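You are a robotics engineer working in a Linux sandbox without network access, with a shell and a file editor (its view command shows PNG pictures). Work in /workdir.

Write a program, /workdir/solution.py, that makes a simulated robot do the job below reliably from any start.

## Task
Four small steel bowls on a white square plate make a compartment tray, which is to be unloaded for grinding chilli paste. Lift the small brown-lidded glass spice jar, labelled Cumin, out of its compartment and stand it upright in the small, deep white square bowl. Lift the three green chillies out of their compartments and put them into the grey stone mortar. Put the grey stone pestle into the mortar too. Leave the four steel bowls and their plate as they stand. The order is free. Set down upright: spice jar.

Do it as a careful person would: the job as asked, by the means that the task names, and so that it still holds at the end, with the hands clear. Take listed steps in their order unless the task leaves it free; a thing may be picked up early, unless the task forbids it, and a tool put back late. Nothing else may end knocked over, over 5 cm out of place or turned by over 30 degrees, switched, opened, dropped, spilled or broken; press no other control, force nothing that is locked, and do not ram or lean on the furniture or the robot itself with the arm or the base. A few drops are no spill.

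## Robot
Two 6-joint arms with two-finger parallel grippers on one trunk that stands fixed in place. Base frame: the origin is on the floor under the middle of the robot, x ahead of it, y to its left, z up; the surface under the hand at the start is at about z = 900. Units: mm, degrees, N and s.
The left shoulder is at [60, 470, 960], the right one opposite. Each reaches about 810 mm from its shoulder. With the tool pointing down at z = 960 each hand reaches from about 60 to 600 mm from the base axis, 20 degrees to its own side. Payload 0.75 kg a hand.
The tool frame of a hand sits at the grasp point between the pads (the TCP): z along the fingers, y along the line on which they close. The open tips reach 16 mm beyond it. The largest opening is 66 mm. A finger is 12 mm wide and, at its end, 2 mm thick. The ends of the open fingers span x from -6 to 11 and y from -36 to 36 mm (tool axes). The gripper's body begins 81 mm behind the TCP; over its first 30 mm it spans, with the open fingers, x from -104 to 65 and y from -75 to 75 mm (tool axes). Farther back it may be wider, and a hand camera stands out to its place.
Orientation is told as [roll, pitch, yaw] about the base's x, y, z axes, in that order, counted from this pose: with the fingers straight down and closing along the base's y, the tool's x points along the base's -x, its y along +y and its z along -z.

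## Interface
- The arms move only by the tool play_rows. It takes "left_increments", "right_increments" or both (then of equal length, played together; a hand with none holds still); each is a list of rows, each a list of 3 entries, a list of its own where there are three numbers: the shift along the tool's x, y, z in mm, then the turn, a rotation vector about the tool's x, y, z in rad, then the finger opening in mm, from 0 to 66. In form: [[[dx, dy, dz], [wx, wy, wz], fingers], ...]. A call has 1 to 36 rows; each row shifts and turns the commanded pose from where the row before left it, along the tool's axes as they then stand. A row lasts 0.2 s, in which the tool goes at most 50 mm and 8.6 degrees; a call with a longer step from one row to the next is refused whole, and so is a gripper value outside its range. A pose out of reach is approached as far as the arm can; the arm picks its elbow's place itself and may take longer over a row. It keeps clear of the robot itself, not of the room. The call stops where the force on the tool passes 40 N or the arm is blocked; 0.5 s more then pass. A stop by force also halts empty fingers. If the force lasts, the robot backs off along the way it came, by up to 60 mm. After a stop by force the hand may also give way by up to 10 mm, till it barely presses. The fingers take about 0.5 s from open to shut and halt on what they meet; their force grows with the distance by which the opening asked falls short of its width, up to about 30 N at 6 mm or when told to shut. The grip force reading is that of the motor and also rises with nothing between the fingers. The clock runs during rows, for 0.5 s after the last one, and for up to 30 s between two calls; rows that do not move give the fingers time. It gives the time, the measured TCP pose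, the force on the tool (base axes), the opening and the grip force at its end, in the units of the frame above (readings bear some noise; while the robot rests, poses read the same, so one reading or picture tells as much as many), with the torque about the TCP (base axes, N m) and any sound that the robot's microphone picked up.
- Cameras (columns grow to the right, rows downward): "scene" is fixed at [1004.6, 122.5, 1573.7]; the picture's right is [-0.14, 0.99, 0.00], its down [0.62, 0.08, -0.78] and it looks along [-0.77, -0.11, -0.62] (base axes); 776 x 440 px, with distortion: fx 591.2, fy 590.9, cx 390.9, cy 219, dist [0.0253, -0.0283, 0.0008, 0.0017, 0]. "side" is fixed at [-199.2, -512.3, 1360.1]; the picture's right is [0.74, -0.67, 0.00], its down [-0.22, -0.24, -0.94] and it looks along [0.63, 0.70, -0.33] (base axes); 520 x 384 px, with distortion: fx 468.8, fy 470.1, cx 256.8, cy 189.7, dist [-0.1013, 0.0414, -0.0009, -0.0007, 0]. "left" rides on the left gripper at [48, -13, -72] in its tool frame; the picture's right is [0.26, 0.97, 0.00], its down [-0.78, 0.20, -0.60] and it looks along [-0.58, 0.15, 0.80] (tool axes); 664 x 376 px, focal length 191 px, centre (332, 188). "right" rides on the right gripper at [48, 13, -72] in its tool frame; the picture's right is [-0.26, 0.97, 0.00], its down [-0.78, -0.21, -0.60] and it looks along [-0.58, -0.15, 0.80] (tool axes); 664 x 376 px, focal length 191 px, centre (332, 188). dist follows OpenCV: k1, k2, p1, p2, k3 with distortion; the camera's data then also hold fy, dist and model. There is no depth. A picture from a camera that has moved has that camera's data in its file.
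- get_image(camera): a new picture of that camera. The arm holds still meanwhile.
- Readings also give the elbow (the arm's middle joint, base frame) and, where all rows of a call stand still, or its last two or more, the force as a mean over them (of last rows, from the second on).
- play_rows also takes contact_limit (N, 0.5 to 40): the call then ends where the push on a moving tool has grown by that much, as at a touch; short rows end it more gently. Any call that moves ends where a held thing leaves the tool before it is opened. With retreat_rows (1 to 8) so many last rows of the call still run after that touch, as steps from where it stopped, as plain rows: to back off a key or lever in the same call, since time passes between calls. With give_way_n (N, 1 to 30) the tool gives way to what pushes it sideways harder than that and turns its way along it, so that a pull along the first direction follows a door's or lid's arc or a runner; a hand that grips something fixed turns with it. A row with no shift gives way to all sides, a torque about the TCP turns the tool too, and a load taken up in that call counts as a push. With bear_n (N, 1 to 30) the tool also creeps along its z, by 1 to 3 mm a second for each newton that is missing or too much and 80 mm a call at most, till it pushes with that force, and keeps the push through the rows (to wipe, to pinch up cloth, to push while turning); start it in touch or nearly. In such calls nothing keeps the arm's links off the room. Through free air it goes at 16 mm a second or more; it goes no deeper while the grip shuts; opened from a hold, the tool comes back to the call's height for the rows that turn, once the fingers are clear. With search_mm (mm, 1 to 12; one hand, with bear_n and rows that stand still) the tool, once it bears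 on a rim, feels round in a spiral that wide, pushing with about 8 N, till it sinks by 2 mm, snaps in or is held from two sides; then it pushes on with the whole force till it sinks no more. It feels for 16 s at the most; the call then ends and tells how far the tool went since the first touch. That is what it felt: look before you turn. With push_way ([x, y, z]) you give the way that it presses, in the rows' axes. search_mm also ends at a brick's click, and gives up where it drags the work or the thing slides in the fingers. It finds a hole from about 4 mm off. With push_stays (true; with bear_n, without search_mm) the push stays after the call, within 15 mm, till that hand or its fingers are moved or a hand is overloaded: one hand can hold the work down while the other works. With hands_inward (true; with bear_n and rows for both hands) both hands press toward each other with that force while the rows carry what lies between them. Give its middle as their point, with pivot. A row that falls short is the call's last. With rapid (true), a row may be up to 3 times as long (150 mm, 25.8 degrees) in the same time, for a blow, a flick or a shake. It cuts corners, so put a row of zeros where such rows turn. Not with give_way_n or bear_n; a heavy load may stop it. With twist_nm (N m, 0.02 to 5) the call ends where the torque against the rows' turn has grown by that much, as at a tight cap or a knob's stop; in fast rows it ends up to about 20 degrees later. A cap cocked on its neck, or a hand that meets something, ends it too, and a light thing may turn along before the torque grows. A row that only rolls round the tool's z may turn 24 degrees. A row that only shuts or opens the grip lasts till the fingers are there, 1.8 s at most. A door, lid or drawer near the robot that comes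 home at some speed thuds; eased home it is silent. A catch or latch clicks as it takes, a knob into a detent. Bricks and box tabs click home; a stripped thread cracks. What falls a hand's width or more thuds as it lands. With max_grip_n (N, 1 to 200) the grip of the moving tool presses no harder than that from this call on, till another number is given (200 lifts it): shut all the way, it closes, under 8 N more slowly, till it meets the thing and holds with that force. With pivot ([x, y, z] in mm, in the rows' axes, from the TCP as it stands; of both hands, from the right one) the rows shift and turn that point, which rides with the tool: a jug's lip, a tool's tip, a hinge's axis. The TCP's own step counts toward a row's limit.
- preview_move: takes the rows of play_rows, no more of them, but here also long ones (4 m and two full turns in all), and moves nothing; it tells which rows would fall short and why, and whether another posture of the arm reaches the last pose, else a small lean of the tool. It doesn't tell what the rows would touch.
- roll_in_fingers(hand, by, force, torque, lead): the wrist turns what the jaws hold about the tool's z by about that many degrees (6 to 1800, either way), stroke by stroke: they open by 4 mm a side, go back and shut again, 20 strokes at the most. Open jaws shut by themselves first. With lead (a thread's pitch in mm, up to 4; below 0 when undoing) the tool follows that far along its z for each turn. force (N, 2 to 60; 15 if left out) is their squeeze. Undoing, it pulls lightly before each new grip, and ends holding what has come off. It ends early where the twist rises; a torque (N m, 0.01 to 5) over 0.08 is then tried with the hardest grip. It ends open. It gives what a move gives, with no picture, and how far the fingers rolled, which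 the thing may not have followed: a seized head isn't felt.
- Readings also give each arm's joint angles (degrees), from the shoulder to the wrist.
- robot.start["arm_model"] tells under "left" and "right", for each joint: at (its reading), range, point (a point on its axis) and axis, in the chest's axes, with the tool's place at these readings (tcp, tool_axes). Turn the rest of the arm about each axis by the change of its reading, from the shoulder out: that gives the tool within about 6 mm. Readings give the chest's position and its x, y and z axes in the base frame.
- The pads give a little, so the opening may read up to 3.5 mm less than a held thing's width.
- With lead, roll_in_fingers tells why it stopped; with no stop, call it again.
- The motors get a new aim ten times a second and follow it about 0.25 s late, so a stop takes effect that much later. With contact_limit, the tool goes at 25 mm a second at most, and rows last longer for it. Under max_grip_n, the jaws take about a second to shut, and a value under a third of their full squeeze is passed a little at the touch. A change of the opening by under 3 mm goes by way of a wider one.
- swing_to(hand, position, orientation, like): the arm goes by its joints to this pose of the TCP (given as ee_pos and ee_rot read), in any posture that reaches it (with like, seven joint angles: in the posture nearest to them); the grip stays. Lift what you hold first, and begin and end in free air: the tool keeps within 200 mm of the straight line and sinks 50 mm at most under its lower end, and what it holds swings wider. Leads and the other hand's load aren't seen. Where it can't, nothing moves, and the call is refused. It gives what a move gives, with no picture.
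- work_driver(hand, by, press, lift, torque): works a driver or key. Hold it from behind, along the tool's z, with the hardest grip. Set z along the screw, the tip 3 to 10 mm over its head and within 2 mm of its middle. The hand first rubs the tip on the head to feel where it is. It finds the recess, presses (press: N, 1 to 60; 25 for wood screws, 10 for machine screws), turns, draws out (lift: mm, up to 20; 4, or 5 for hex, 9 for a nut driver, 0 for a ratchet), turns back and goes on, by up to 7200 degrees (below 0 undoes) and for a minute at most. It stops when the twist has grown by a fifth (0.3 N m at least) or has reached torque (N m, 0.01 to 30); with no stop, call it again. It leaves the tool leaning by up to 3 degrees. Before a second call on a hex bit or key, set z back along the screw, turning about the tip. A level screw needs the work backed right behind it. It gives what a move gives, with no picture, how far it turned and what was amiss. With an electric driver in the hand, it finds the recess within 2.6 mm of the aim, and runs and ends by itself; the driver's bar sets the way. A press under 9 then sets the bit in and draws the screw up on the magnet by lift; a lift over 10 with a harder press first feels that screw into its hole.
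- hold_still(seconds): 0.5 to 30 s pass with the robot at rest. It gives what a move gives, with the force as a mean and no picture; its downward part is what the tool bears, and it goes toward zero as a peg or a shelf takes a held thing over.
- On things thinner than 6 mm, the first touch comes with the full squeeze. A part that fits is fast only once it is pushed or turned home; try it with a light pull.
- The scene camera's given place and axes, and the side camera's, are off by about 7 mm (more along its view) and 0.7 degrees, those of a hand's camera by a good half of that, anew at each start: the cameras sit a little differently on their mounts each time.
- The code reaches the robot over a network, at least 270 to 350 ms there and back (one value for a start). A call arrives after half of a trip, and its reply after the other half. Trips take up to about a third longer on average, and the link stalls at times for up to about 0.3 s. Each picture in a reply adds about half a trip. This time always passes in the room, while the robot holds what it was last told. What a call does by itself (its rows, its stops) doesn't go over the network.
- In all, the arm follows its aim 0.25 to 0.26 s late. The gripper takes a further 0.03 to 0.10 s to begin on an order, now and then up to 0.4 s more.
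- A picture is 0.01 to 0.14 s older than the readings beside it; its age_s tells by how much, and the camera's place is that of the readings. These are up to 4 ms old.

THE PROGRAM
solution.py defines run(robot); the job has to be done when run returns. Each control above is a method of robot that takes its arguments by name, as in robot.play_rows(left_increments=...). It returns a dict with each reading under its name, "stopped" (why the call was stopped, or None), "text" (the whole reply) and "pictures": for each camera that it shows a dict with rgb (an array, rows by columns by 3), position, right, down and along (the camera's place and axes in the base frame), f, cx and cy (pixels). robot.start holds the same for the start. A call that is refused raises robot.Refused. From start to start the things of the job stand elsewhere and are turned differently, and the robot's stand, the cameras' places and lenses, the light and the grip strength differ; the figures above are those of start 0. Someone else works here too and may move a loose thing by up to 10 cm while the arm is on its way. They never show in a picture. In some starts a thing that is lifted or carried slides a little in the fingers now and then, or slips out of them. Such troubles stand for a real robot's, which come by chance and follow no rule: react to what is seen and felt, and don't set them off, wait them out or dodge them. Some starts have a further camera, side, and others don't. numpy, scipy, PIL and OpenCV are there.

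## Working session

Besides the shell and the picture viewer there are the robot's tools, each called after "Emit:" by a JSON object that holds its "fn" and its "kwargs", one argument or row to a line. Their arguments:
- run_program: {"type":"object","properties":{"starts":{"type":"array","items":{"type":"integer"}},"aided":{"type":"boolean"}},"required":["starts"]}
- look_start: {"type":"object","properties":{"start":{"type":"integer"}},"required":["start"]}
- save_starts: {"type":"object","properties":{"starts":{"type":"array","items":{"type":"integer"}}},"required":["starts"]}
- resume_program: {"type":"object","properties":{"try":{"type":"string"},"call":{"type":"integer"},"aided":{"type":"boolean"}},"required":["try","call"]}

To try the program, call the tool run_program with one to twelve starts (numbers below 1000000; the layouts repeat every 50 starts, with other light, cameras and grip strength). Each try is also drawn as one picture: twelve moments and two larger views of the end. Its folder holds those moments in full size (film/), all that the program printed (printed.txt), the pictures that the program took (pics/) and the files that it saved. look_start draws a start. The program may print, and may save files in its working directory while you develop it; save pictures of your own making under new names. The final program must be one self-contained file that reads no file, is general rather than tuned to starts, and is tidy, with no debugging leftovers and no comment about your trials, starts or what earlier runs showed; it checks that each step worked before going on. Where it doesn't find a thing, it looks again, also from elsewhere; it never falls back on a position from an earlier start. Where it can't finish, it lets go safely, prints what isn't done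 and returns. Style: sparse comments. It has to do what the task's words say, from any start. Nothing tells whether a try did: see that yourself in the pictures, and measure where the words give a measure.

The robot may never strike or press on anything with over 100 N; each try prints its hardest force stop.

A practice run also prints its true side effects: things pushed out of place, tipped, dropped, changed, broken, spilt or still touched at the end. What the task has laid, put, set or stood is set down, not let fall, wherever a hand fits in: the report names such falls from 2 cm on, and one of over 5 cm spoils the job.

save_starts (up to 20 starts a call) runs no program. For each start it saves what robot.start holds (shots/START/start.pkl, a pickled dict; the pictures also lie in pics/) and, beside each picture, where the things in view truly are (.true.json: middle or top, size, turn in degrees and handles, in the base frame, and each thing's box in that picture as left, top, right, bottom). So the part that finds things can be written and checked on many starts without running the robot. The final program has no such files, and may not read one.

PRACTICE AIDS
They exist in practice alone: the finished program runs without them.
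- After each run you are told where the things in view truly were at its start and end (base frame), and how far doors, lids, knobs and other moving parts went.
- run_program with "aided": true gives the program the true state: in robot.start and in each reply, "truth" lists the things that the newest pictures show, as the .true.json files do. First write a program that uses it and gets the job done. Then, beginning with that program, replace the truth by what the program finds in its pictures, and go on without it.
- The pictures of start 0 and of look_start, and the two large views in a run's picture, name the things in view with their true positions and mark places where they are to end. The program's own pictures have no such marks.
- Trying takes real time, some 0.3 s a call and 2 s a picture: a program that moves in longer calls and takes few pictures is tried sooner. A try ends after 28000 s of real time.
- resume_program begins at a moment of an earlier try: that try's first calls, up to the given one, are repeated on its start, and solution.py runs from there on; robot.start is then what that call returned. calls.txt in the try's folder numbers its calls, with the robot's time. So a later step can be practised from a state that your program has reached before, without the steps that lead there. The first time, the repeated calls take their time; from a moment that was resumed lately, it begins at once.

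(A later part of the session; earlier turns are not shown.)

View /workdir/dev/g1.png

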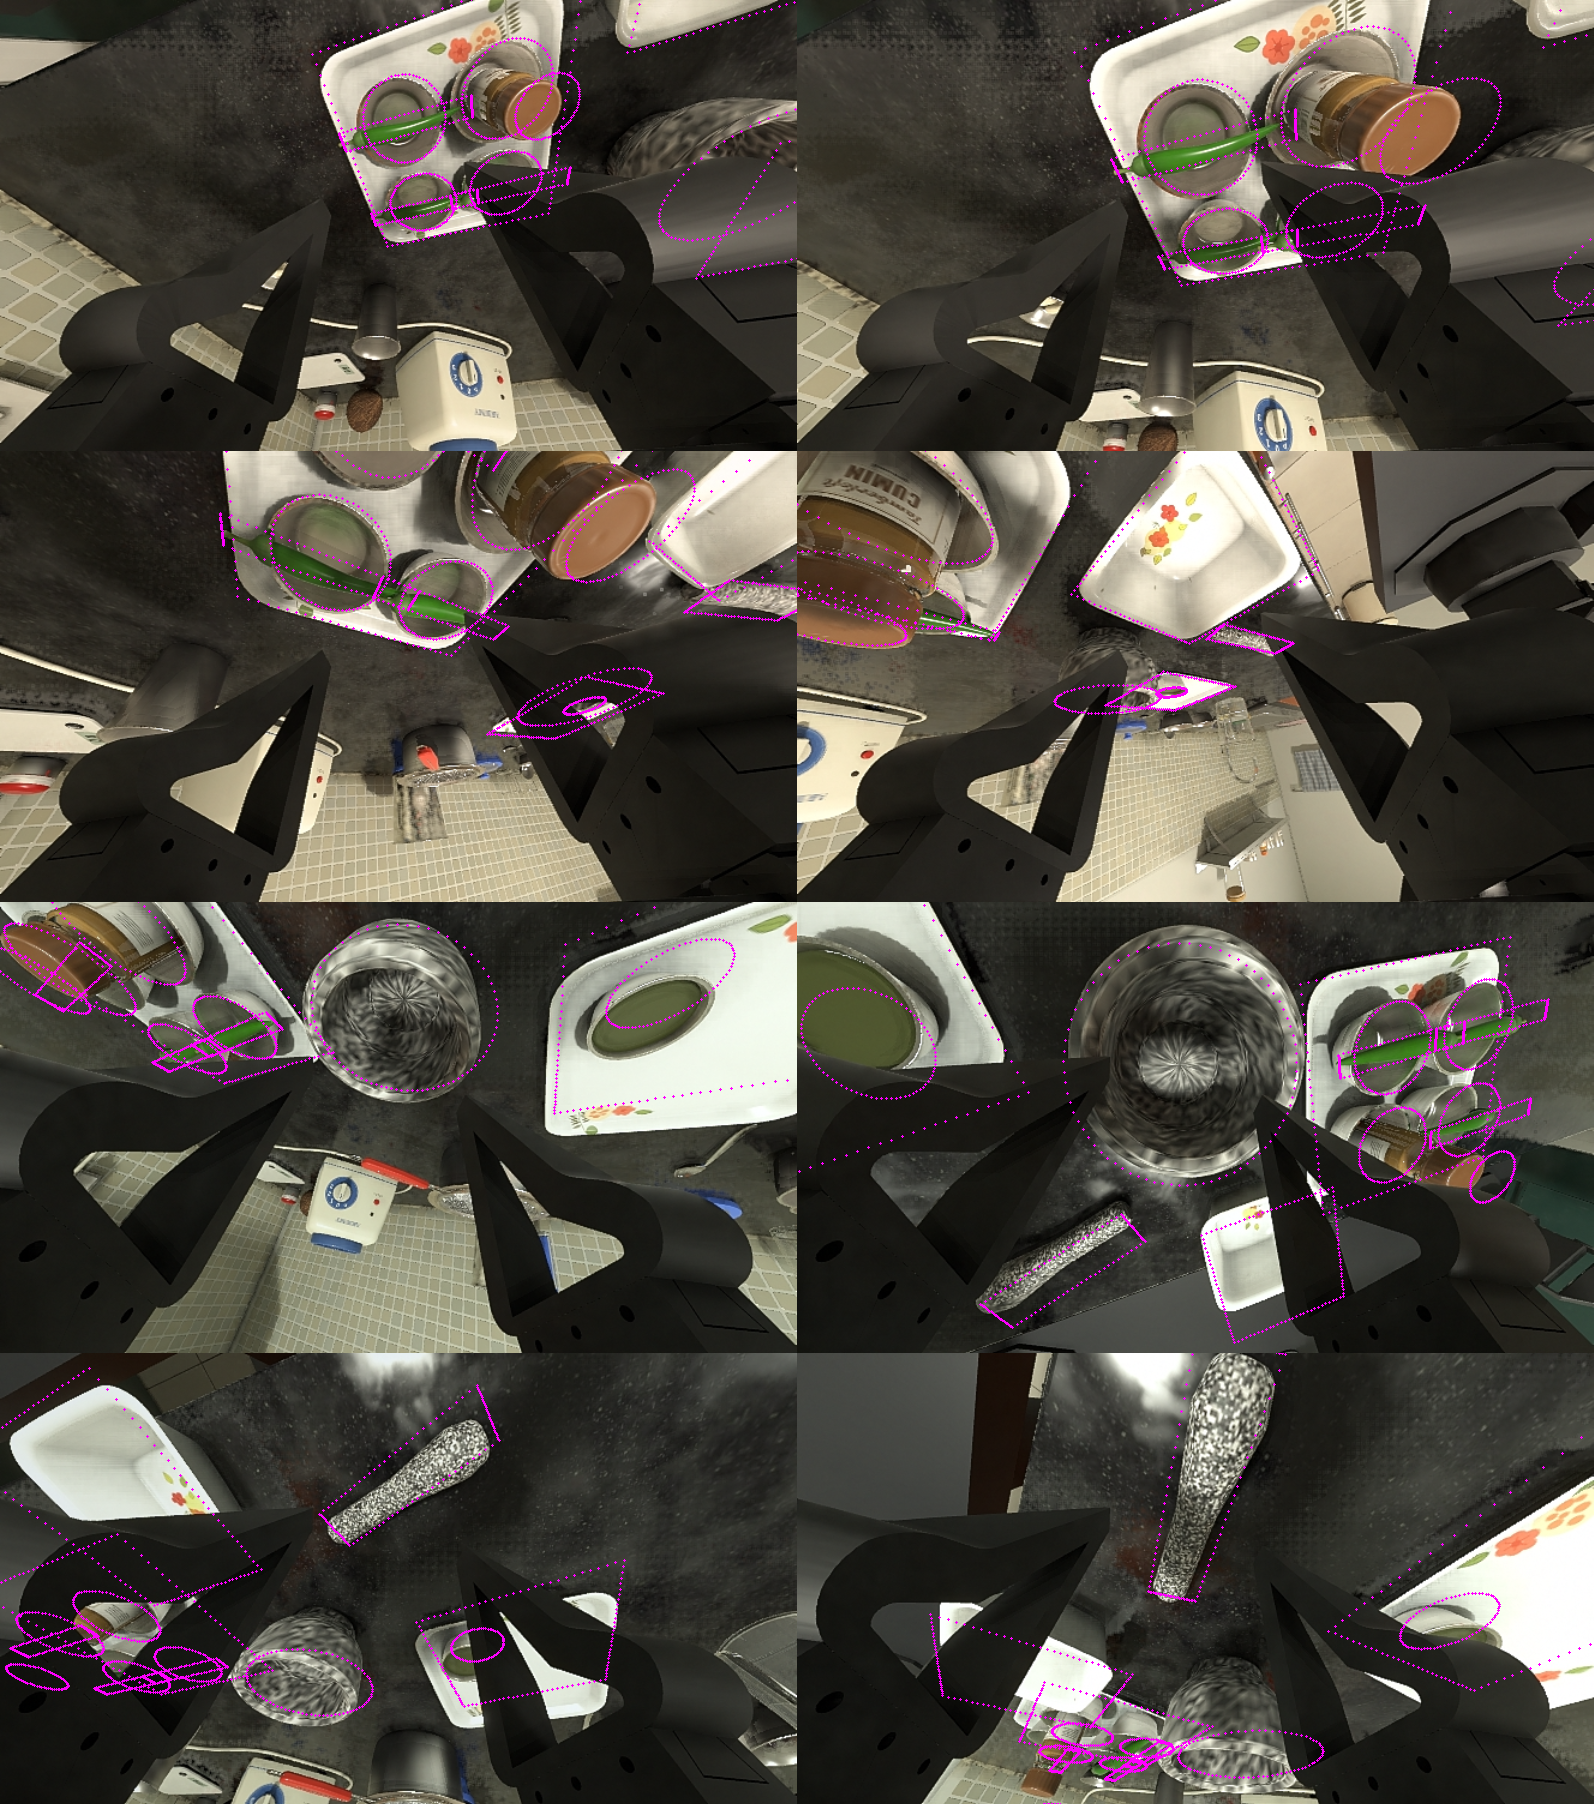

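```bash
cd /workdir; cat > dev/kin.py <<'E'
import numpy as np
from scipy.spatial.transform import Rotation as Rot
REF=np.diag([-1.,1,-1])
def rot(ax,a): return Rot.from_euler(ax,a,degrees=True).as_matrix()
def pose(r,h): return np.array(r[h+'_ee_pos'],float), rot('xyz',r[h+'_ee_rot'])@REF
def orient(az,tilt,roll=0): return rot('z',az)@rot('y',-tilt)@REF@rot('z',roll)
SH={'left':np.array([60,470,960.]),'right':np.array([60,-470,960.])}
L1,L2,L3,OFF=305.86,300.0,199.74,11.23
def azim(h,p): return np.degrees(np.arctan2(p[1]-SH[h][1],p[0]-SH[h][0]))
def radial(h,p,tilt,roll=0): return orient(azim(h,p),tilt,roll)
SG={'left':np.array([-1,1,1,-1,1,-1]),'right':np.ones(6)}
def joints(r,h): return np.delete(np.array(r[h+'_joint angles'],float),2)*SG[h]
def fk(h,q):
    A=rot('z',q[0]); e=SH[h]+A@rot('y',q[1]+OFF)@[0,0,L1]
    B=A@rot('y',q[1]+q[2]); R=B@rot('ZYZ',q[3:6])
    return e+B[:,2]*L2+R[:,2]*L3,R
def ik(h,p,R):
    w=p-R[:,2]*L3-SH[h]; d=np.linalg.norm(w)
    if d>L1+L2-0.5: return None
    q0=np.degrees(np.arctan2(w[1],w[0]))
    a=np.degrees(np.arccos(w[2]/d)-np.arccos((L1**2+d*d-L2**2)/(2*L1*d)))
    b=np.degrees(np.arccos((d*d-L1**2-L2**2)/(2*L1*L2)))
    M=(rot('z',q0)@rot('y',a+b)).T@R
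    q3=np.degrees(np.arctan(M[1,2]/(M[0,2] if abs(M[0,2])>1e-9 else 1e-9)))
    N=rot('z',-q3)@M
    return np.array([q0,a-OFF,b+OFF,q3,np.degrees(np.arctan2(N[0,2],N[2,2])),np.degrees(np.arctan2(N[1,0],N[1,1]))])
def rows_of(poses,g):
    return [[(R0.T@(p1-p0)).tolist(),Rot.from_matrix(R0.T@R1).as_rotvec().tolist(),g] for (p0,R0),(p1,R1) in zip(poses,poses[1:])]
def jpath(h,q0,q1,step=30,turn=7):
    n=1
    while True:
        P=[fk(h,q0+(q1-q0)*t) for t in np.linspace(0,1,n+1)]
        r=rows_of(P,0)
        m=max(max(np.linalg.norm(x[0])/step,np.degrees(np.linalg.norm(x[1]))/turn) for x in r)
        if m<=1: return P
        n=max(n+1,int(np.ceil(n*m)))
E
cat > solution.py <<'E'
import sys,pickle,numpy as np
sys.path.insert(0,'/workdir/dev')
from kin import *
def run(robot):
    r=robot.start; log=[]; rng=np.random.default_rng(int(abs(r['pictures']['scene']['position'][0])*10))
    Q={h:ik(h,*pose(r,h)) for h in('left','right')}
    def go(h,p,tilt,roll,g=66,pic=None,R=None):
        p=np.array(p,float); q=ik(h,p,radial(h,p,tilt,roll) if R is None else R)
        rows=rows_of(jpath(h,Q[h],q),g)+[[[0,0,0],[0,0,0],g]]
        for i in range(0,len(rows),36): r=robot.play_rows(**{h+'_increments':rows[i:i+36]})
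        e=dict(h=h,q0=Q[h],q=q,r=r,pics={}); Q[h]=q
        if r['stopped']: print(r['stopped'])
        for c in ([h] if pic is None else pic):
            im=robot.get_image(camera=c); e['pics'].update(im['pictures']); e['truth']=im['truth']
        log.append(e)
    go('left',(300,400,1170),0,0,pic=[])
    for h,s in(('right',-1),('left',1)):
        n=0
        while n<30:
            p=np.array([rng.uniform(280,560),s*rng.uniform(-130,330),rng.uniform(1040,1200)])
            tilt=rng.uniform(-15,85); roll=rng.uniform(-1,1)*(150 if n%3==0 else 60)
            R=radial(h,p,tilt,roll)@rot('x',rng.uniform(-12,12)*(tilt<40)); q=ik(h,p,R)
            if q is None or q[4]>120 or q[4]<8 or q[2]<28 or q[2]>110: continue
            if (p+np.array([[-104,0,-81],[65,0,-70],[-50,75,-81],[-50,-75,-81],[25,75,-81],[25,-75,-81]])@R.T)[:,2].min()<1050: continue
            if min(pp[2] for pp,_ in jpath(h,Q[h],q))<1040: continue
            go(h,p,0,0,R=R,g=66 if n%2 else 0); n+=1
        go(h,(300,s*400,1170),0,0,pic=['scene','side'])
    if abs(robot.start['pictures']['scene']['position'][0]-1004.6)<1:
        go('right',(400,-130,1120),0,45,pic=[])
        go('left',(350,20,1230),70,0,g=0,pic=[])
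        for g in (66,16):
            for roll in (-165,-120,-75,-30,15,60,105)[::1 if g==66 else -1]: go('right',(430,-110,1130),0,roll,g=g,pic=['left','scene'])
    pickle.dump((robot.start,log),open('log.pkl','wb'))
E
python3 - <<'E'
import sys,pickle; sys.path.insert(0,'dev')
from kin import *
for s in (0,1,17):
  r=pickle.load(open(f'shots/{s}/start.pkl','rb'))
  for h in ('left','right'):
    p,R=pose(r,h); print(ik(h,p,R).round(2),joints(r,h), (fk(h,joints(r,h))[0]-p).round(1))
E
```

```text
[-5.990e+01  2.132e+01  3.686e+01  5.000e-02  1.225e+02 -5.987e+01] [-59.9  21.3  36.9  -0.  122.5 -59.8] [-0.2  0.  -0.1]
[ 5.9640e+01  1.5180e+01  4.6500e+01 -5.0000e-02  1.1898e+02  5.9520e+01] [ 59.6  15.2  46.4   0.  119.   59.5] [0.2 0.  0.3]
[-1.5000e-01 -1.8400e+01  8.7160e+01  1.1000e-01  1.1154e+02 -1.1000e-01] [-1.000e-01 -1.840e+01  8.710e+01  1.000e-01  1.116e+02 -1.000e-01] [-0.1  0.2  0.3]
[ 4.9600e+01  8.4800e+00  5.6180e+01 -2.0000e-02  1.1598e+02  4.9490e+01] [ 49.6   8.5  56.1   0.  116.   49.5] [0.  0.1 0.3]
[-5.9610e+01  1.5140e+01  4.6450e+01  9.0000e-02  1.1894e+02 -5.9570e+01] [-59.6  15.1  46.5  -0.  119.  -59.5] [-0.4  0.3  0.1]
[-6.0000e-02 -1.9280e+01  9.0860e+01 -1.1000e-01  1.0882e+02 -9.0000e-02] [ 0.000e+00 -1.920e+01  9.080e+01 -1.000e-01  1.089e+02 -1.000e-01] [ 0.1  0.3 -0. ]
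```

Emit:
{"fn": "run_program", "kwargs": {
  "starts": [0,1,3,8,11,16],
  "aided": true
}}

```text
start 0: the program crashed; ended at 271 s after 129 calls; force stops 0; side effects: none; picture: runs/003_start0/film.png
truly, at the start (base frame, mm): spice jar middle [403.0, -73.0, 957.0], turned -90.0 degrees; square bowl middle [326.0, 71.0, 929.0], turned 1.0 degrees; chilli middle [403.0, -167.0, 949.0], turned -90.0 degrees; mortar middle [521.0, 117.0, 945.0], turned -89.0 degrees; chilli middle [497.0, -73.0, 949.0], turned -90.0 degrees; chilli middle [497.0, -167.0, 949.0], turned -90.0 degrees; pestle middle [371.0, 267.0, 919.0], turned 107.0 degrees; lid middle [403.0, -73.0, 1001.0], turned -90.0 degrees; small steel bowl middle [403.0, -167.0, 921.0], turned -90.0 degrees; small steel bowl middle [403.0, -73.0, 921.0], turned -90.0 degrees; square plate middle [450.0, -120.0, 908.0], turned -90.0 degrees; small steel bowl middle [497.0, -167.0, 921.0], turned -90.0 degrees; small steel bowl middle [497.0, -73.0, 921.0], turned -90.0 degrees; chilli paste bowl middle [585.0, 297.0, 918.0], turned -90.0 degrees
truly, at the end (base frame, mm): spice jar middle [403.0, -73.0, 957.0], turned -90.0 degrees; square bowl middle [326.0, 71.0, 929.0], turned 1.0 degrees; chilli middle [403.0, -167.0, 949.0], turned -90.0 degrees; mortar middle [521.0, 117.0, 945.0], turned -89.0 degrees; chilli middle [497.0, -73.0, 949.0], turned -90.0 degrees; chilli middle [497.0, -167.0, 949.0], turned -90.0 degrees; pestle middle [371.0, 267.0, 919.0], turned 107.0 degrees; lid middle [403.0, -73.0, 1001.0], turned -90.0 degrees; small steel bowl middle [403.0, -167.0, 921.0], turned -90.0 degrees; small steel bowl middle [403.0, -73.0, 921.0], turned -90.0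 degrees; square plate middle [450.0, -120.0, 908.0], turned -90.0 degrees; small steel bowl middle [497.0, -167.0, 921.0], turned -90.0 degrees; small steel bowl middle [497.0, -73.0, 921.0], turned -90.0 degrees; steel tumbler middle [694.0, -287.0, 953.0], turned -90.0 degrees; peeled garlic clove middle [560.0, -429.0, 908.0]; garlic bowl middle [570.0, -430.0, 912.0], turned -90.0 degrees
truly, parts that move: mixer speed dial turns from 0 (shut) to 105 (open) degrees: -0 at the start, -0 to -0 on the way, -0 at the end; socket switch turns from -8 (shut) to 8 (open) degrees: 8 at the start, 8 to 8 on the way, 8 at the end
Traceback (most recent call last):
  File "solution.py", line 32, in run
    for roll in (-165,-120,-75,-30,15,60,105)[::1 if g==66 else -1]: go('right',(430,-110,1130),0,roll,g=g,pic=['left','scene'])
                                                                     ~~^^^^^^^^^^^^^^^^^^^^^^^^^^^^^^^^^^^^^^^^^^^^^^^^^^^^^^^^^
  File "solution.py", line 9, in go
    rows=rows_of(jpath(h,Q[h],q),g)+[[[0,0,0],[0,0,0],g]]
                 ~~~~~^^^^^^^^^^
  File "/workdir/dev/kin.py", line 32, in jpath
    P=[fk(h,q0+(q1-q0)*t) for t in np.linspace(0,1,n+1)]
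                ~~^~~
TypeError: unsupported operand type(s) for -: 'NoneType' and 'float'

start 1: the program ran to its end; ended at 268 s after 127 calls; force stops 0; side effects: none; picture: runs/003_start1/film.png
truly, at the start (base frame, mm): spice jar middle [403.0, -123.0, 957.0], turned -90.0 degrees; square bowl middle [310.0, 94.0, 929.0], turned 87.0 degrees; chilli middle [403.0, -217.0, 949.0], turned -90.0 degrees; mortar middle [504.0, 59.0, 945.0], turned 160.0 degrees; chilli middle [497.0, -123.0, 949.0], turned -90.0 degrees; chilli middle [497.0, -217.0, 949.0], turned -90.0 degrees; pestle middle [382.0, 271.0, 919.0], turned 61.0 degrees; lid middle [403.0, -123.0, 1001.0], turned -90.0 degrees; small steel bowl middle [403.0, -217.0, 921.0], turned -90.0 degrees; small steel bowl middle [403.0, -123.0, 921.0], turned -90.0 degrees; square plate middle [450.0, -170.0, 908.0], turned -90.0 degrees; small steel bowl middle [497.0, -217.0, 921.0], turned -90.0 degrees; small steel bowl middle [497.0, -123.0, 921.0], turned -90.0 degrees; measuring jug middle [650.0, 585.0, 972.0], turned -110.0 degrees; chilli paste bowl middle [585.0, 247.0, 918.0], turned -90.0 degrees
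truly, at the end (base frame, mm): spice jar middle [403.0, -123.0, 957.0], turned -90.0 degrees; square bowl middle [310.0, 94.0, 929.0], turned 87.0 degrees; chilli middle [403.0, -217.0, 949.0], turned -90.0 degrees; mortar middle [504.0, 59.0, 945.0], turned 160.0 degrees; chilli middle [497.0, -123.0, 949.0], turned -90.0 degrees; chilli middle [497.0, -217.0, 949.0], turned -90.0 degrees; pestle middle [382.0, 271.0, 919.0], turned 61.0 degrees; small steel bowl middle [403.0, -217.0, 921.0], turned -90.0 degrees; lid middle [403.0, -123.0, 1001.0], turned -90.0 degrees; small steel bowl middle [497.0, -217.0, 921.0], turned -90.0 degrees; peeled garlic clove middle [560.0, -478.0, 908.0]; square plate middle [450.0, -170.0, 908.0], turned -90.0 degrees; garlic bowl middle [570.0, -480.0, 912.0], turned -90.0 degrees; small steel bowl middle [403.0, -123.0, 921.0], turned -90.0 degrees; peeled garlic clove middle [580.0, -481.0, 908.0]; chilli paste bowl middle [585.0, 247.0, 918.0], turned -90.0 degrees
truly, parts that move: mixer speed dial turns from 0 (shut) to 105 (open) degrees: -0 at the start, -0 to -0 on the way, -0 at the end; socket switch turns from -8 (shut) to 8 (open) degrees: 8 at the start, 8 to 8 on the way, 8 at the end

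start 3: the program ran to its end; ended at 279 s after 127 calls; force stops 0; side effects: none; picture: runs/003_start3/film.png
truly, at the start (base frame, mm): spice jar middle [403.0, -123.0, 957.0], turned -90.0 degrees; square bowl middle [336.0, 57.0, 929.0], turned 121.0 degrees; chilli middle [403.0, -217.0, 949.0], turned -90.0 degrees; mortar middle [519.0, 38.0, 945.0], turned -9.0 degrees; chilli middle [497.0, -123.0, 949.0], turned -90.0 degrees; chilli middle [497.0, -217.0, 949.0], turned -90.0 degrees; pestle middle [397.0, 273.0, 919.0], turned -6.0 degrees; lid middle [403.0, -123.0, 1001.0], turned -90.0 degrees; small steel bowl middle [403.0, -123.0, 921.0], turned -90.0 degrees; small steel bowl middle [403.0, -217.0, 921.0], turned -90.0 degrees; square plate middle [450.0, -170.0, 908.0], turned -90.0 degrees; small steel bowl middle [497.0, -123.0, 921.0], turned -90.0 degrees; small steel bowl middle [497.0, -217.0, 921.0], turned -90.0 degrees; chilli paste bowl middle [585.0, 247.0, 918.0], turned -90.0 degrees
truly, at the end (base frame, mm): spice jar middle [403.0, -123.0, 957.0], turned -90.0 degrees; square bowl middle [336.0, 57.0, 929.0], turned 121.0 degrees; chilli middle [403.0, -217.0, 949.0], turned -90.0 degrees; mortar middle [519.0, 38.0, 945.0], turned -9.0 degrees; chilli middle [497.0, -123.0, 949.0], turned -90.0 degrees; chilli middle [497.0, -217.0, 949.0], turned -90.0 degrees; pestle middle [397.0, 273.0, 919.0], turned -6.0 degrees; small steel bowl middle [403.0, -217.0, 921.0], turned -90.0 degrees; lid middle [403.0, -123.0, 1001.0], turned -90.0 degrees; small steel bowl middle [497.0, -217.0, 921.0], turned -90.0 degrees; peeled garlic clove middle [560.0, -478.0, 908.0]; garlic bowl middle [570.0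, -480.0, 912.0], turned -90.0 degrees; square plate middle [450.0, -170.0, 908.0], turned -90.0 degrees; small steel bowl middle [403.0, -123.0, 921.0], turned -90.0 degrees; peeled garlic clove middle [580.0, -481.0, 908.0]; chilli paste bowl middle [585.0, 247.0, 918.0], turned -90.0 degrees
truly, parts that move: mixer speed dial turns from 0 (shut) to 105 (open) degrees: -0 at the start, -0 to -0 on the way, -0 at the end; socket switch turns from -8 (shut) to 8 (open) degrees: 8 at the start, 8 to 8 on the way, 8 at the end

start 8: the program ran to its end; ended at 237 s after 127 calls; force stops 0; side effects: katori tipped; cumin jar tipped; katori was pushed out of place; picture: runs/003_start8/film.png
truly, at the start (base frame, mm): spice jar middle [453.0, -123.0, 957.0], turned -90.0 degrees; square bowl middle [376.0, 69.0, 929.0], turned -108.0 degrees; chilli middle [453.0, -217.0, 949.0], turned -90.0 degrees; mortar middle [540.0, 50.0, 945.0], turned -90.0 degrees; chilli middle [547.0, -123.0, 949.0], turned -90.0 degrees; chilli middle [547.0, -217.0, 949.0], turned -90.0 degrees; pestle middle [454.0, 229.0, 919.0], turned -142.0 degrees; lid middle [453.0, -123.0, 1001.0], turned -90.0 degrees; small steel bowl middle [453.0, -123.0, 921.0], turned -90.0 degrees; small steel bowl middle [453.0, -217.0, 921.0], turned -90.0 degrees; square plate middle [500.0, -170.0, 908.0], turned -90.0 degrees; small steel bowl middle [547.0, -123.0, 921.0], turned -90.0 degrees; small steel bowl middle [547.0, -217.0, 921.0], turned -90.0 degrees
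truly, at the end (base frame, mm): spice jar middle [492.0, -177.0, 944.0], turned -120.0 degrees; square bowl middle [376.0, 69.0, 929.0], turned -108.0 degrees; chilli middle [457.0, -233.0, 945.0], turned -92.0 degrees; mortar middle [540.0, 50.0, 945.0], turned -90.0 degrees; chilli middle [543.0, -124.0, 947.0], turned -98.0 degrees; chilli middle [542.0, -218.0, 947.0], turned -90.0 degrees; pestle middle [454.0, 229.0, 919.0], turned -142.0 degrees; small steel bowl middle [450.0, -223.0, 921.0], turned -93.0 degrees; lid middle [515.0, -211.0, 961.0], turned -120.0 degrees; small steel bowl middle [468.0, -143.0, 936.0], turned -105.0 degrees; small steel bowl middle [550.0, -219.0, 922.0], turned -90.0 degrees; square plate middle [500.0, -170.0, 908.0], turned -90.0 degrees; peeled garlic clove middle [610.0, -479.0, 908.0]; garlic bowl middle [620.0, -480.0, 912.0], turned -90.0 degrees; peeled garlic clove middle [630.0, -481.0, 908.0]; socket switch middle [582.0, -730.0, 1109.0], turned to 8.0 degrees (shut -8.0, open 8.0)
truly, parts that move: socket switch turns from -8 (shut) to 8 (open) degrees: 8 at the start, 8 to 8 on the way, 8 at the end

start 11: the program ran to its end; ended at 270 s after 127 calls; force stops 0; side effects: none; picture: runs/003_start11/film.png
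truly, at the start (base frame, mm): spice jar middle [453.0, -173.0, 957.0], turned -90.0 degrees; square bowl middle [380.0, 12.0, 929.0], turned -114.0 degrees; chilli middle [453.0, -267.0, 949.0], turned -90.0 degrees; mortar middle [553.0, -1.0, 945.0], turned 81.0 degrees; chilli middle [547.0, -173.0, 949.0], turned -90.0 degrees; chilli middle [547.0, -267.0, 949.0], turned -90.0 degrees; pestle middle [472.0, 200.0, 919.0], turned 24.0 degrees; lid middle [453.0, -173.0, 1001.0], turned -90.0 degrees; small steel bowl middle [453.0, -173.0, 921.0], turned -90.0 degrees; small steel bowl middle [453.0, -267.0, 921.0], turned -90.0 degrees; square plate middle [500.0, -220.0, 908.0], turned -90.0 degrees; small steel bowl middle [547.0, -173.0, 921.0], turned -90.0 degrees; small steel bowl middle [547.0, -267.0, 921.0], turned -90.0 degrees
truly, at the end (base frame, mm): spice jar middle [453.0, -173.0, 957.0], turned -90.0 degrees; square bowl middle [427.0, 62.0, 929.0], turned -112.0 degrees; chilli middle [453.0, -267.0, 949.0], turned -90.0 degrees; mortar middle [553.0, -1.0, 945.0], turned 81.0 degrees; chilli middle [547.0, -173.0, 949.0], turned -90.0 degrees; chilli middle [547.0, -267.0, 949.0], turned -90.0 degrees; pestle middle [472.0, 200.0, 919.0], turned 24.0 degrees; lid middle [453.0, -173.0, 1001.0], turned -90.0 degrees; small steel bowl middle [453.0, -267.0, 921.0], turned -90.0 degrees; small steel bowl middle [453.0, -173.0, 921.0], turned -90.0 degrees; small steel bowl middle [547.0, -267.0, 921.0], turned -90.0 degrees; square plate middle [500.0, -220.0, 908.0], turned -90.0 degrees; small steel bowl middle [547.0, -173.0, 921.0], turned -90.0 degrees; peeled garlic clove middle [610.0, -528.0, 908.0]; garlic bowl middle [620.0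, -530.0, 912.0], turned -90.0 degrees; peeled garlic clove middle [630.0, -531.0, 908.0]
truly, parts that move: top left counter unit drawer slides from 0 (shut) to 475 (open) mm: 0 at the start, 0 to 0 on the way, 0 at the end

start 16: the program ran to its end; ended at 258 s after 127 calls; force stops 0; side effects: none; picture: runs/003_start16/film.png
truly, at the start (base frame, mm): spice jar middle [453.0, -73.0, 957.0], turned -90.0 degrees; square bowl middle [376.0, 117.0, 929.0], turned 82.0 degrees; chilli middle [453.0, -167.0, 949.0], turned -90.0 degrees; mortar middle [553.0, 117.0, 945.0], turned 111.0 degrees; chilli middle [547.0, -73.0, 949.0], turned -90.0 degrees; chilli middle [547.0, -167.0, 949.0], turned -90.0 degrees; pestle middle [463.0, 314.0, 919.0], turned -141.0 degrees; lid middle [453.0, -73.0, 1001.0], turned -90.0 degrees; small steel bowl middle [453.0, -73.0, 921.0], turned -90.0 degrees; small steel bowl middle [453.0, -167.0, 921.0], turned -90.0 degrees; square plate middle [500.0, -120.0, 908.0], turned -90.0 degrees; small steel bowl middle [547.0, -73.0, 921.0], turned -90.0 degrees; small steel bowl middle [547.0, -167.0, 921.0], turned -90.0 degrees
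truly, at the end (base frame, mm): spice jar middle [453.0, -73.0, 957.0], turned -90.0 degrees; square bowl middle [376.0, 117.0, 929.0], turned 82.0 degrees; chilli middle [453.0, -167.0, 949.0], turned -90.0 degrees; mortar middle [553.0, 117.0, 945.0], turned 111.0 degrees; chilli middle [547.0, -73.0, 949.0], turned -90.0 degrees; chilli middle [547.0, -167.0, 949.0], turned -90.0 degrees; pestle middle [463.0, 314.0, 919.0], turned -141.0 degrees; small steel bowl middle [453.0, -167.0, 921.0], turned -90.0 degrees; socket switch middle [582.0, -680.0, 1109.0], turned to 8.0 degrees (shut -8.0, open 8.0); lid middle [453.0, -73.0, 1001.0], turned -90.0 degrees; peeled garlic clove middle [610.0, -429.0, 908.0]; garlic bowl middle [620.0, -430.0, 912.0], turned -90.0 degrees; peeled garlic clove middle [630.0, -431.0, 908.0]; small steel bowl middle [547.0, -167.0, 921.0], turned -90.0 degrees; chilli paste bowl middle [635.0, 297.0, 918.0], turned -90.0 degrees; square plate middle [500.0, -120.0, 908.0], turned -90.0 degrees
truly, parts that move: mixer speed dial turns from 0 (shut) to 105 (open) degrees: -0 at the start, -0 to -0 on the way, -0 at the end; socket switch turns from -8 (shut) to 8 (open) degrees: 8 at the start, 8 to 8 on the way, 8 at the end
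```

```bash
cd /workdir; cat > dev/an1.py <<'E'
import sys,pickle,cv2; sys.path.insert(0,'dev')
from kin import *
np.set_printoptions(suppress=True,linewidth=200,precision=2)
for s in (1,3,11,16):
    st,log=pickle.load(open(f'runs/003_start{s}/log.pkl','rb'))
    for h in('right','left'):
        L=[e for e in log if e['h']==h]
        E=np.array([joints(e['r'],h)-e['q'] for e in L]); D=np.array([e['q']-e['q0'] for e in L])
        print(s,h,'pos',np.array([E[D[:,j]>3,j].mean() for j in range(6)]),np.array([E[D[:,j]>3,j].std() for j in range(6)]),'neg',np.array([E[D[:,j]<-3,j].mean() for j in range(6)]),np.array([E[D[:,j]<-3,j].std() for j in range(6)]))
    for h in ('left','right'):
        p,R=pose(st,h); c=st['pictures'][h]; print('  cam',h,R.T@(c['position']-p),R.T@c['right']*100,R.T@c['down']*100,R.T@c['along']*100)
    e=log[5]; p,R=pose(e['r'],'right'); c=e['pics']['right']; print('  cam',R.T@(c['position']-p),R.T@c['right']*100,R.T@c['down']*100,R.T@c['along']*100)
ims=[]
for h in('right','left'):
  row=[]
  for g in(0,66):
    st,log=pickle.load(open(f'runs/003_start1/log.pkl','rb'))
    I=np.array([e['pics'][h]['rgb'] for e in log if h in e['pics'] and abs(e['r'][h+'_grip_width']-g)<3])
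    row.append((255*(I.mean(0)/255)**0.6).astype(np.uint8)[:,:,::-1])
  ims.append(np.hstack(row))
cv2.imwrite('dev/g1.png',np.vstack(ims))
E
python3 dev/an1.py
```

```text
1 right pos [-0.15 -0.38 -0.31 -0.06 -0.2  -0.28] [0.16 0.24 0.16 0.18 0.22 0.23] neg [-0.01  1.17  0.49  0.06  0.42  0.35] [0.19 0.39 0.44 0.65 0.31 0.46]
1 left pos [-0.35  0.16 -0.64  0.56  0.4  -0.53] [0.12 0.41 0.25 0.42 0.35 0.32] neg [-0.05  1.9  -0.31  0.62  0.84 -0.07] [0.17 0.33 0.73 0.33 0.41 0.45]
  cam left [ 48.48 -12.27 -73.37] [25.48 96.7  -0.04] [-77.63  20.43 -59.63] [-57.65  15.22  80.28]
  cam right [ 48.78  13.55 -72.18] [-25.76  96.62  -0.01] [-77.55 -20.69 -59.66] [-57.64 -15.35  80.27]
  cam [ 48.47  12.94 -72.12] [-25.59  96.67  -0.01] [-77.53 -20.53 -59.73] [-57.73 -15.28  80.2 ]
3 right pos [-0.25 -0.53 -0.22  0.42 -0.2  -0.59] [0.25 0.46 0.4  0.52 0.3  0.43] neg [-0.3   1.28  0.41  0.66  0.45 -0.21] [0.34 0.28 0.87 0.43 0.24 0.35]
3 left pos [ 0.23 -0.35 -0.2  -0.84 -0.27  0.01] [0.38 0.3  0.31 0.48 0.45 0.39] neg [ 0.34  0.98  0.27 -0.09  0.28  0.56] [0.2  0.39 0.62 0.34 0.35 0.33]
  cam left [ 47.96 -12.56 -73.55] [25.42 96.71 -0.02] [-77.6   20.38 -59.69] [-57.72  15.19  80.24]
  cam right [ 47.75  13.25 -72.08] [-25.64  96.65  -0.09] [-77.57 -20.65 -59.64] [-57.66 -15.22  80.26]
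  cam [ 48.06  12.93 -72.19] [-25.73  96.63  -0.  ] [-77.47 -20.63 -59.78] [-57.75 -15.38  80.16]
11 right pos [-0.08 -0.49 -0.11 -0.15 -0.41 -0.2 ] [0.19 0.31 0.55 0.48 0.38 0.31] neg [0.02 0.9  0.64 0.24 0.5  0.15] [0.2  0.44 0.66 0.23 0.41 0.3 ]
11 left pos [-0.47  0.1  -0.47  0.71  0.04 -0.45] [0.2  0.52 0.29 0.54 0.47 0.3 ] neg [-0.03  2.06  0.16  0.57  0.74  0.31] [0.19 0.46 0.8  0.32 0.32 0.43]
  cam left [ 48.78 -13.04 -73.31] [25.51 96.69 -0.2 ] [-77.6   20.35 -59.72] [-57.7   15.39  80.21]
  cam right [ 48.81  12.47 -72.57] [-25.75  96.62  -0.15] [-77.56 -20.76 -59.6 ] [-57.62 -15.23  80.3 ]
  cam [ 48.3   12.9  -72.82] [-25.74  96.63   0.06] [-77.54 -20.61 -59.68] [-57.66 -15.42  80.24]
16 right pos [-0.22 -0.67 -0.12  0.36 -0.08 -0.59] [0.13 0.14 0.21 0.4  0.22 0.28] neg [-0.3   1.06  0.51  0.52  0.42 -0.11] [0.26 0.39 0.18 0.25 0.19 0.26]
16 left pos [ 0.34 -0.87 -0.12 -0.83 -0.05  0.2 ] [0.31 0.2  0.13 0.84 0.24 0.34] neg [ 0.28  0.97  0.74 -0.35  0.36  0.5 ] [0.22 0.3  0.39 0.31 0.21 0.61]
  cam left [ 48.17 -12.33 -73.48] [25.72 96.63  0.08] [-77.52  20.68 -59.69] [-57.7   15.29  80.24]
  cam right [ 48.46  13.34 -72.28] [-25.56  96.68   0.09] [-77.53 -20.45 -59.75] [-57.75 -15.34  80.19]
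  cam [ 48.05  12.85 -72.  ] [-25.54  96.68  -0.06] [-77.63 -20.55 -59.58] [-57.63 -15.18  80.31]
```

View /workdir/dev/g1.png

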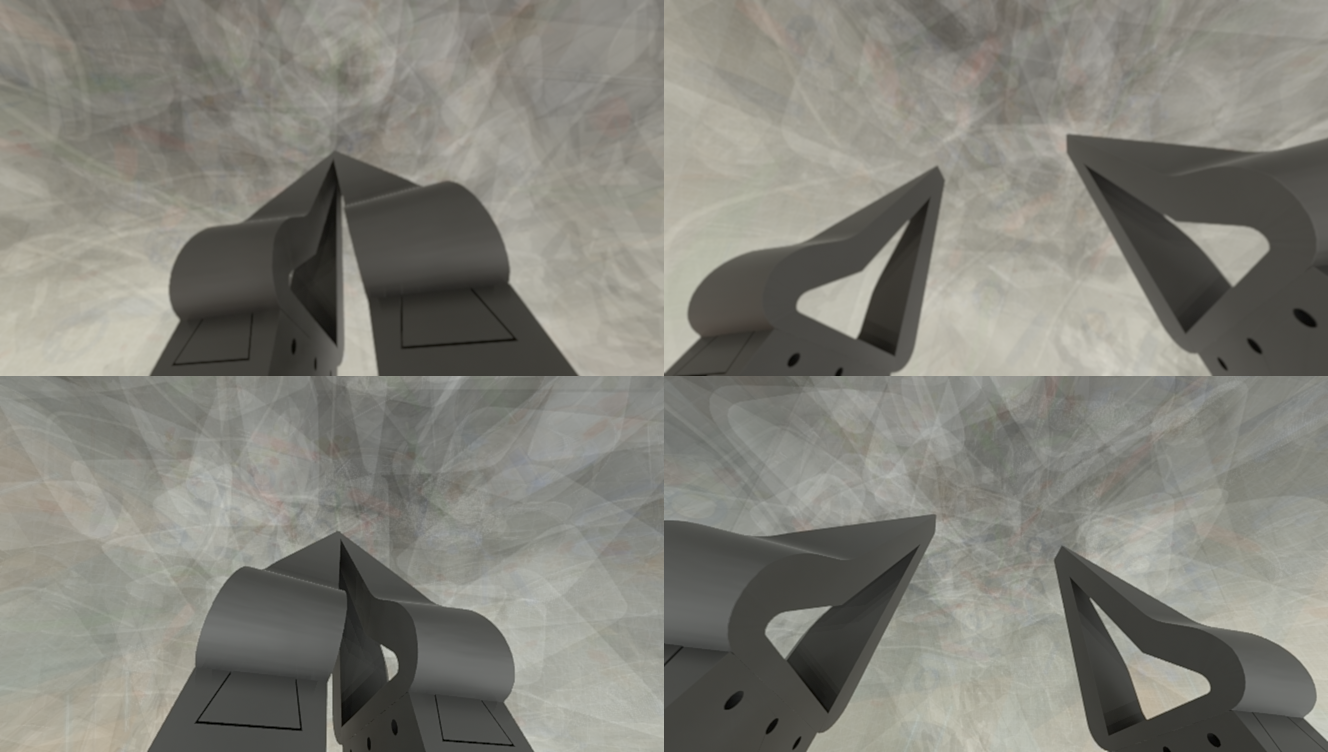

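```bash
cd /workdir; cat > dev/man.py <<'E'
import sys,pickle,cv2,time; sys.path.insert(0,'dev')
from kin import *
np.set_printoptions(suppress=True,linewidth=200,precision=2)
LSD=cv2.createLineSegmentDetector(cv2.LSD_REFINE_STD,1.0,0.6,1.0)
def fmask(h,g):
    m=np.zeros((376,664),np.uint8)
    P=[[(140,376),(155,250),(335,138),(480,170),(600,376)]] if g<30 else [[(0,376),(0,260),(275,150),(295,180),(260,376)],[(392,120),(664,115),(664,376),(510,376),(390,160)]]
    for p in P: cv2.fillPoly(m,[np.array(p)],1)
    return m[:,::-1] if h=='left' else m
def manhattan(c,mask,R0=None,dbg=None):
    g=cv2.cvtColor(c['rgb'],cv2.COLOR_RGB2GRAY)
    g2=cv2.resize(cv2.GaussianBlur(g,(0,0),0.6),None,fx=1.5,fy=1.5,interpolation=cv2.INTER_CUBIC)
    s=(LSD.detect(g2)[0].reshape(-1,2,2).astype(float)+0.5)/1.5-0.5
    L=np.linalg.norm(s[:,0]-s[:,1],axis=1); mid=s.mean(1).round().astype(int).clip(0,[663,375])
    k=(L>10)&(mask[mid[:,1],mid[:,0]]==0); s=s[k]; L=L[k]
    M=np.array([c['right'],c['down'],c['along']])
    if R0 is not None: M=M@R0.T
    r=np.concatenate([(s+0.5-[c['cx'],c['cy']])/c['f'],np.ones((len(s),2,1))],2)@M
    r/=np.linalg.norm(r,axis=2,keepdims=True)
    n=np.cross(r[:,0],r[:,1]); n/=np.linalg.norm(n,axis=1,keepdims=True)
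    C=np.eye(3); sig=np.hypot(0.35/L,0.0015)
    for tol in [.08,.06,.04,.03,.02,.015,.01,.007,.004,.002,0,0,0,0]:
        m=n@C.T; k=np.abs(m).argmin(1); e=m[np.arange(len(m)),k]
        J=np.cross(m,np.eye(3)[k]); v=sig**2+tol**2
        w=1/v/(1+e*e/v/2)**2
        H=(J*w[:,None]).T@J+np.eye(3)*100
        C=Rot.from_rotvec(-np.linalg.solve(H,J.T@(w*e))).as_matrix()@C
    if dbg is not None:
        for a,kk,ww in zip(s,k,w*v):
            cv2.line(dbg,tuple(a[0].round().astype(int)),tuple(a[1].round().astype(int)),[(0,0,255),(0,255,0),(255,0,0)][kk] if ww>0.2 else (0,255,255),1)
    return C if R0 is None else C@R0,H
if __name__=='__main__':
  for s in map(int,sys.argv[1:]):
    st,log=pickle.load(open(f'runs/003_start{s}/log.pkl','rb')); ims=[]
    for e in log:
        h=e['h']
        if h not in e['pics']: continue
        c=e['pics'][h]; im=c['rgb'][:,:,::-1].copy(); t=time.time()
        C,H=manhattan(c,fmask(h,e['r'][h+'_grip_width']),dbg=im); ims.append(im)
        p,R=pose(e['r'],h); w=np.degrees(Rot.from_matrix(C).as_rotvec()); q=joints(e['r'],h)
        print(s,h,q.round(0),'arm',rot('z',-q[0])@w,'tool',R.T@w,'sd',np.degrees(np.linalg.eigvalsh(H)**-.5)[0].round(2))
    cv2.imwrite('dev/g1.png',np.vstack([np.hstack(ims[i:i+2]) for i in range(0,8,2)]))
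E
python3 dev/man.py 1
```

```text
1 right [ 32.  -1.  75.   1.  99. 130.] arm [-1.27 -0.36 -0.7 ] tool [-1.15 -0.79  0.53] sd 0.23
1 right [ 54.  15.  84.  -1.  10. -37.] arm [ 0.57 -0.28 -0.53] tool [ 0.41 -0.03  0.71] sd 0.24
1 right [49. 14. 90. -0. 18. 25.] arm [ 0.48 -0.2  -1.01] tool [ 0.46 -0.44  0.94] sd 0.27
1 right [ 63.  19.  70.  -5.  48. 110.] arm [ 0.91  1.24 -0.21] tool [1.39 0.15 0.68] sd 0.4
1 right [55. 31. 46. -0. 39. -7.] arm [-0.48 -0.77 -1.82] tool [ 1.93 -0.53  0.36] sd 0.38
1 right [ 38.   2.  85.   0.  43. -38.] arm [-0.57 -1.13 -0.15] tool [ 1.07 -0.6  -0.34] sd 0.37
1 right [ 30.   2.  72.  10.  94. -25.] arm [-0.67 -0.76 -1.45] tool [ 1.28 -0.46  1.14] sd 0.17
1 right [27. -8. 93.  1. 48. 30.] arm [-0.11 -0.31 -0.58] tool [ 0.27 -0.53  0.31] sd 0.6
1 right [ 34.  15.  57.  12.  93. -20.] arm [-0.54 -0.21 -1.19] tool [ 0.93 -0.11  0.94] sd 0.22
1 right [44. 37. 47.  1. 51. 67.] arm [-0.4  -0.17 -0.04] tool [-0.04 -0.35 -0.26] sd 0.33
1 right [ 59.  26.  32.   3. 118.  41.] arm [-0.77 -0.37 -1.53] tool [ 0.4  -0.89  1.45] sd 0.18
1 right [ 59.  -2.  90.  -1.  34. -22.] arm [-0.02 -0.45 -0.39] tool [ 0.49 -0.27  0.2 ] sd 0.17
1 right [  43.    3.   85.   -1.   62. -103.] arm [-0.55 -1.   -1.27] tool [0.7  1.3  0.84] sd 0.21
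1 right [ 43.  33.  48.  -0.  54. -44.] arm [ 0.43 -0.08 -2.5 ] tool [1.12 0.97 2.06] sd 0.33
1 right [20. 18. 71.  0. 68. 29.] arm [-0.62 -0.42 -0.96] tool [ 0.62 -0.83  0.64] sd 0.28
1 right [ 38.  28.  31.   0.  78. -67.] arm [-0.68 -1.4  -2.22] tool [2.07 1.28 1.19] sd 0.25
1 right [ 52.  20.  73.  -0.  34. -10.] arm [ 1.03  0.28 -1.76] tool [0.71 0.42 1.89] sd 0.39
1 right [ 29.  -3.  69.  -3. 106. -47.] arm [-0.82 -0.31 -1.29] tool [0.87 0.54 1.18] sd 0.2
1 right [  47.   26.   55.    0.   48. -141.] arm [-0.02 -0.3  -1.35] tool [-0.63  0.92  0.82] sd 0.18
1 right [ 38.  27.  42.  -0.  63. -56.] arm [-0.75 -1.76 -0.51] tool [ 1.95 -0.27 -0.22] sd 0.33
1 right [55. 26. 56.  2. 97.  2.] arm [-2.31 -0.57 -0.9 ] tool [ 2.29 -0.69  0.87] sd 0.27
1 right [  46.   -2.   84.    3.   62. -117.] arm [-0.13 -0.57 -1.2 ] tool [0.2  0.99 0.87] sd 0.17
1 right [ 62.  24.  67.  -0.  43. -14.] arm [-0.29 -0.44 -0.56] tool [ 0.7  -0.28  0.18] sd 0.23
1 right [ 60.  22.  69.  11.  60. -30.] arm [-1.55 -0.78  0.02] tool [ 1.48 -0.04 -0.9 ] sd 0.33
1 right [ 39.   9.  72.  -3.  88. -65.] arm [-0.84 -0.44 -0.94] tool [0.78 0.73 0.8 ] sd 0.34
1 right [ 38. -14. 100.   0.  54.  46.] arm [ 0.38  0.71 -0.42] tool [0.49 0.5  0.56] sd 0.36
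1 right [ 52.  14.  63.  -4.  88. -49.] arm [-1.95 -1.45 -1.17] tool [2.49 0.72 0.75] sd 0.26
1 right [ 42.   7.  56.   3. 118. 110.] arm [-0.97 -0.46 -1.69] tool [-0.82 -0.71  1.69] sd 0.12
1 right [ 49. -12.  93.  -0.  48.  26.] arm [-0.23 -0.47 -0.17] tool [ 0.05 -0.55 -0.07] sd 0.19
1 right [ 65.  -2.  91.  -1.  25. -52.] arm [ 0.09 -0.44 -0.18] tool [ 0.42 -0.16  0.16] sd 0.22
1 left [ -66.   16.   70.    1.   39. -132.] arm [1.2  1.61 0.19] tool [-0.65 -1.68  0.91] sd 0.14
1 left [-64.  27.  41.   1.  59. -13.] arm [1.04 2.04 0.73] tool [-1.63  1.72  0.4 ] sd 0.19
1 left [-28.   2.  75.   0.  60.  -4.] arm [0.9  1.78 0.55] tool [-1.14  1.71  0.23] sd 0.24
1 left [-44.   8.  61.  -1.  80.  69.] arm [1.54 1.92 1.11] tool [ 1.1   2.46 -0.21] sd 0.17
1 left [-37.  26.  51.   0.  63. -48.] arm [ 1.27  2.34 -3.81] tool [-0.73  2.63  3.76] sd 0.25
1 left [-40.  13.  82.  11.  45.  20.] arm [1.19 1.88 0.62] tool [-0.31  2.23  0.55] sd 0.42
1 left [-27.  12.  68.   2. 106.  69.] arm [ 3.05  1.39 -4.1 ] tool [-0.07  3.72  3.77] sd 0.27
1 left [-66.  12.  82.   2.  25.  42.] arm [1.09 1.86 0.04] tool [0.86 1.73 0.95] sd 0.13
1 left [-38.  15.  70.  -2.  80.  46.] arm [1.7  1.89 0.65] tool [ 0.08  2.61 -0.24] sd 0.29
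1 left [-27.   3.  94.   1.  10. -81.] arm [ 0.75  1.99 -0.16] tool [-1.96  0.29  0.77] sd 0.4
1 left [-55. -16. 102.  10.  65.   9.] arm [1.35 1.65 1.11] tool [-1.29  2.03 -0.06] sd 0.12
1 left [-63.  21.  39.  12.  96.  -3.] arm [0.96 1.77 1.64] tool [-1.7   1.82 -0.72] sd 0.15
1 left [-56.  21.  62.   0.  31. -86.] arm [ 0.93  1.84 -0.01] tool [-1.85 -0.25  0.86] sd 0.16
1 left [-20.   7.  96.   0.  35.  41.] arm [ 1.66  1.19 -2.57] tool [1.16 0.55 3.02] sd 0.38
1 left [-36.  -7. 101. -12.  81.   4.] arm [ 2.64  2.5  -0.19] tool [-2.52  2.63 -0.06] sd 0.26
1 left [-57.  -5. 102.   1.  23. 100.] arm [ 1.31  1.88 -0.17] tool [1.94 0.15 1.23] sd 0.16
1 left [-48.   9.  71.  -5. 110.  10.] arm [4.24 3.7  0.09] tool [-3.32  4.4  -1.15] sd 0.19
1 left [-44.   8.  62.   2.  90.   3.] arm [ 0.97  2.   -0.04] tool [-0.79  2.03  0.44] sd 0.31
1 left [-50.  14.  68.   2. 101. -33.] arm [2.33 1.58 0.97] tool [-2.79  0.12 -1.03] sd 0.22
1 left [-59.   0.  76.   8.  84. -23.] arm [1.19 1.53 1.07] tool [-1.97  0.93 -0.38] sd 0.22
1 left [-35.  -8. 109.   1.  25.  45.] arm [1.46 1.63 0.04] tool [0.54 1.76 1.17] sd 0.24
1 left [-29.  -8.  98.   1.  40.  76.] arm [1.37 1.82 0.56] tool [1.45 1.69 0.71] sd 0.33
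1 left [-47.  14.  62.  -7.  98. -32.] arm [1.9  2.19 0.78] tool [-2.78  0.8  -0.83] sd 0.22
1 left [-45.   7.  98.  -0.  28. -33.] arm [-0.25  0.14  0.42] tool [-0.19  0.04 -0.46] sd 0.36
1 left [-49.  -9. 101.   1.  20. -62.] arm [ 0.97  1.86 -0.41] tool [-1.6   0.92  1.07] sd 0.32
1 left [-37.  20.  46.  -5. 110.  -3.] arm [2.32 1.4  1.16] tool [-2.43  1.26 -1.09] sd 0.29
1 left [-43.  26.  41.   0.  68.  -6.] arm [0.88 1.79 0.61] tool [-1.23  1.67  0.19] sd 0.19
1 left [-46.  17.  53.   0.  97. -78.] arm [1.74 2.01 0.95] tool [-2.38 -1.45 -0.51] sd 0.28
1 left [-30.   2.  84.   1.  34.   5.] arm [0.45 1.81 0.44] tool [-0.44  1.86  0.19] sd 0.26
1 left [-49.   4.  83.   4.  66.  55.] arm [1.6  1.86 0.99] tool [ 0.51  2.59 -0.  ] sd 0.16
```

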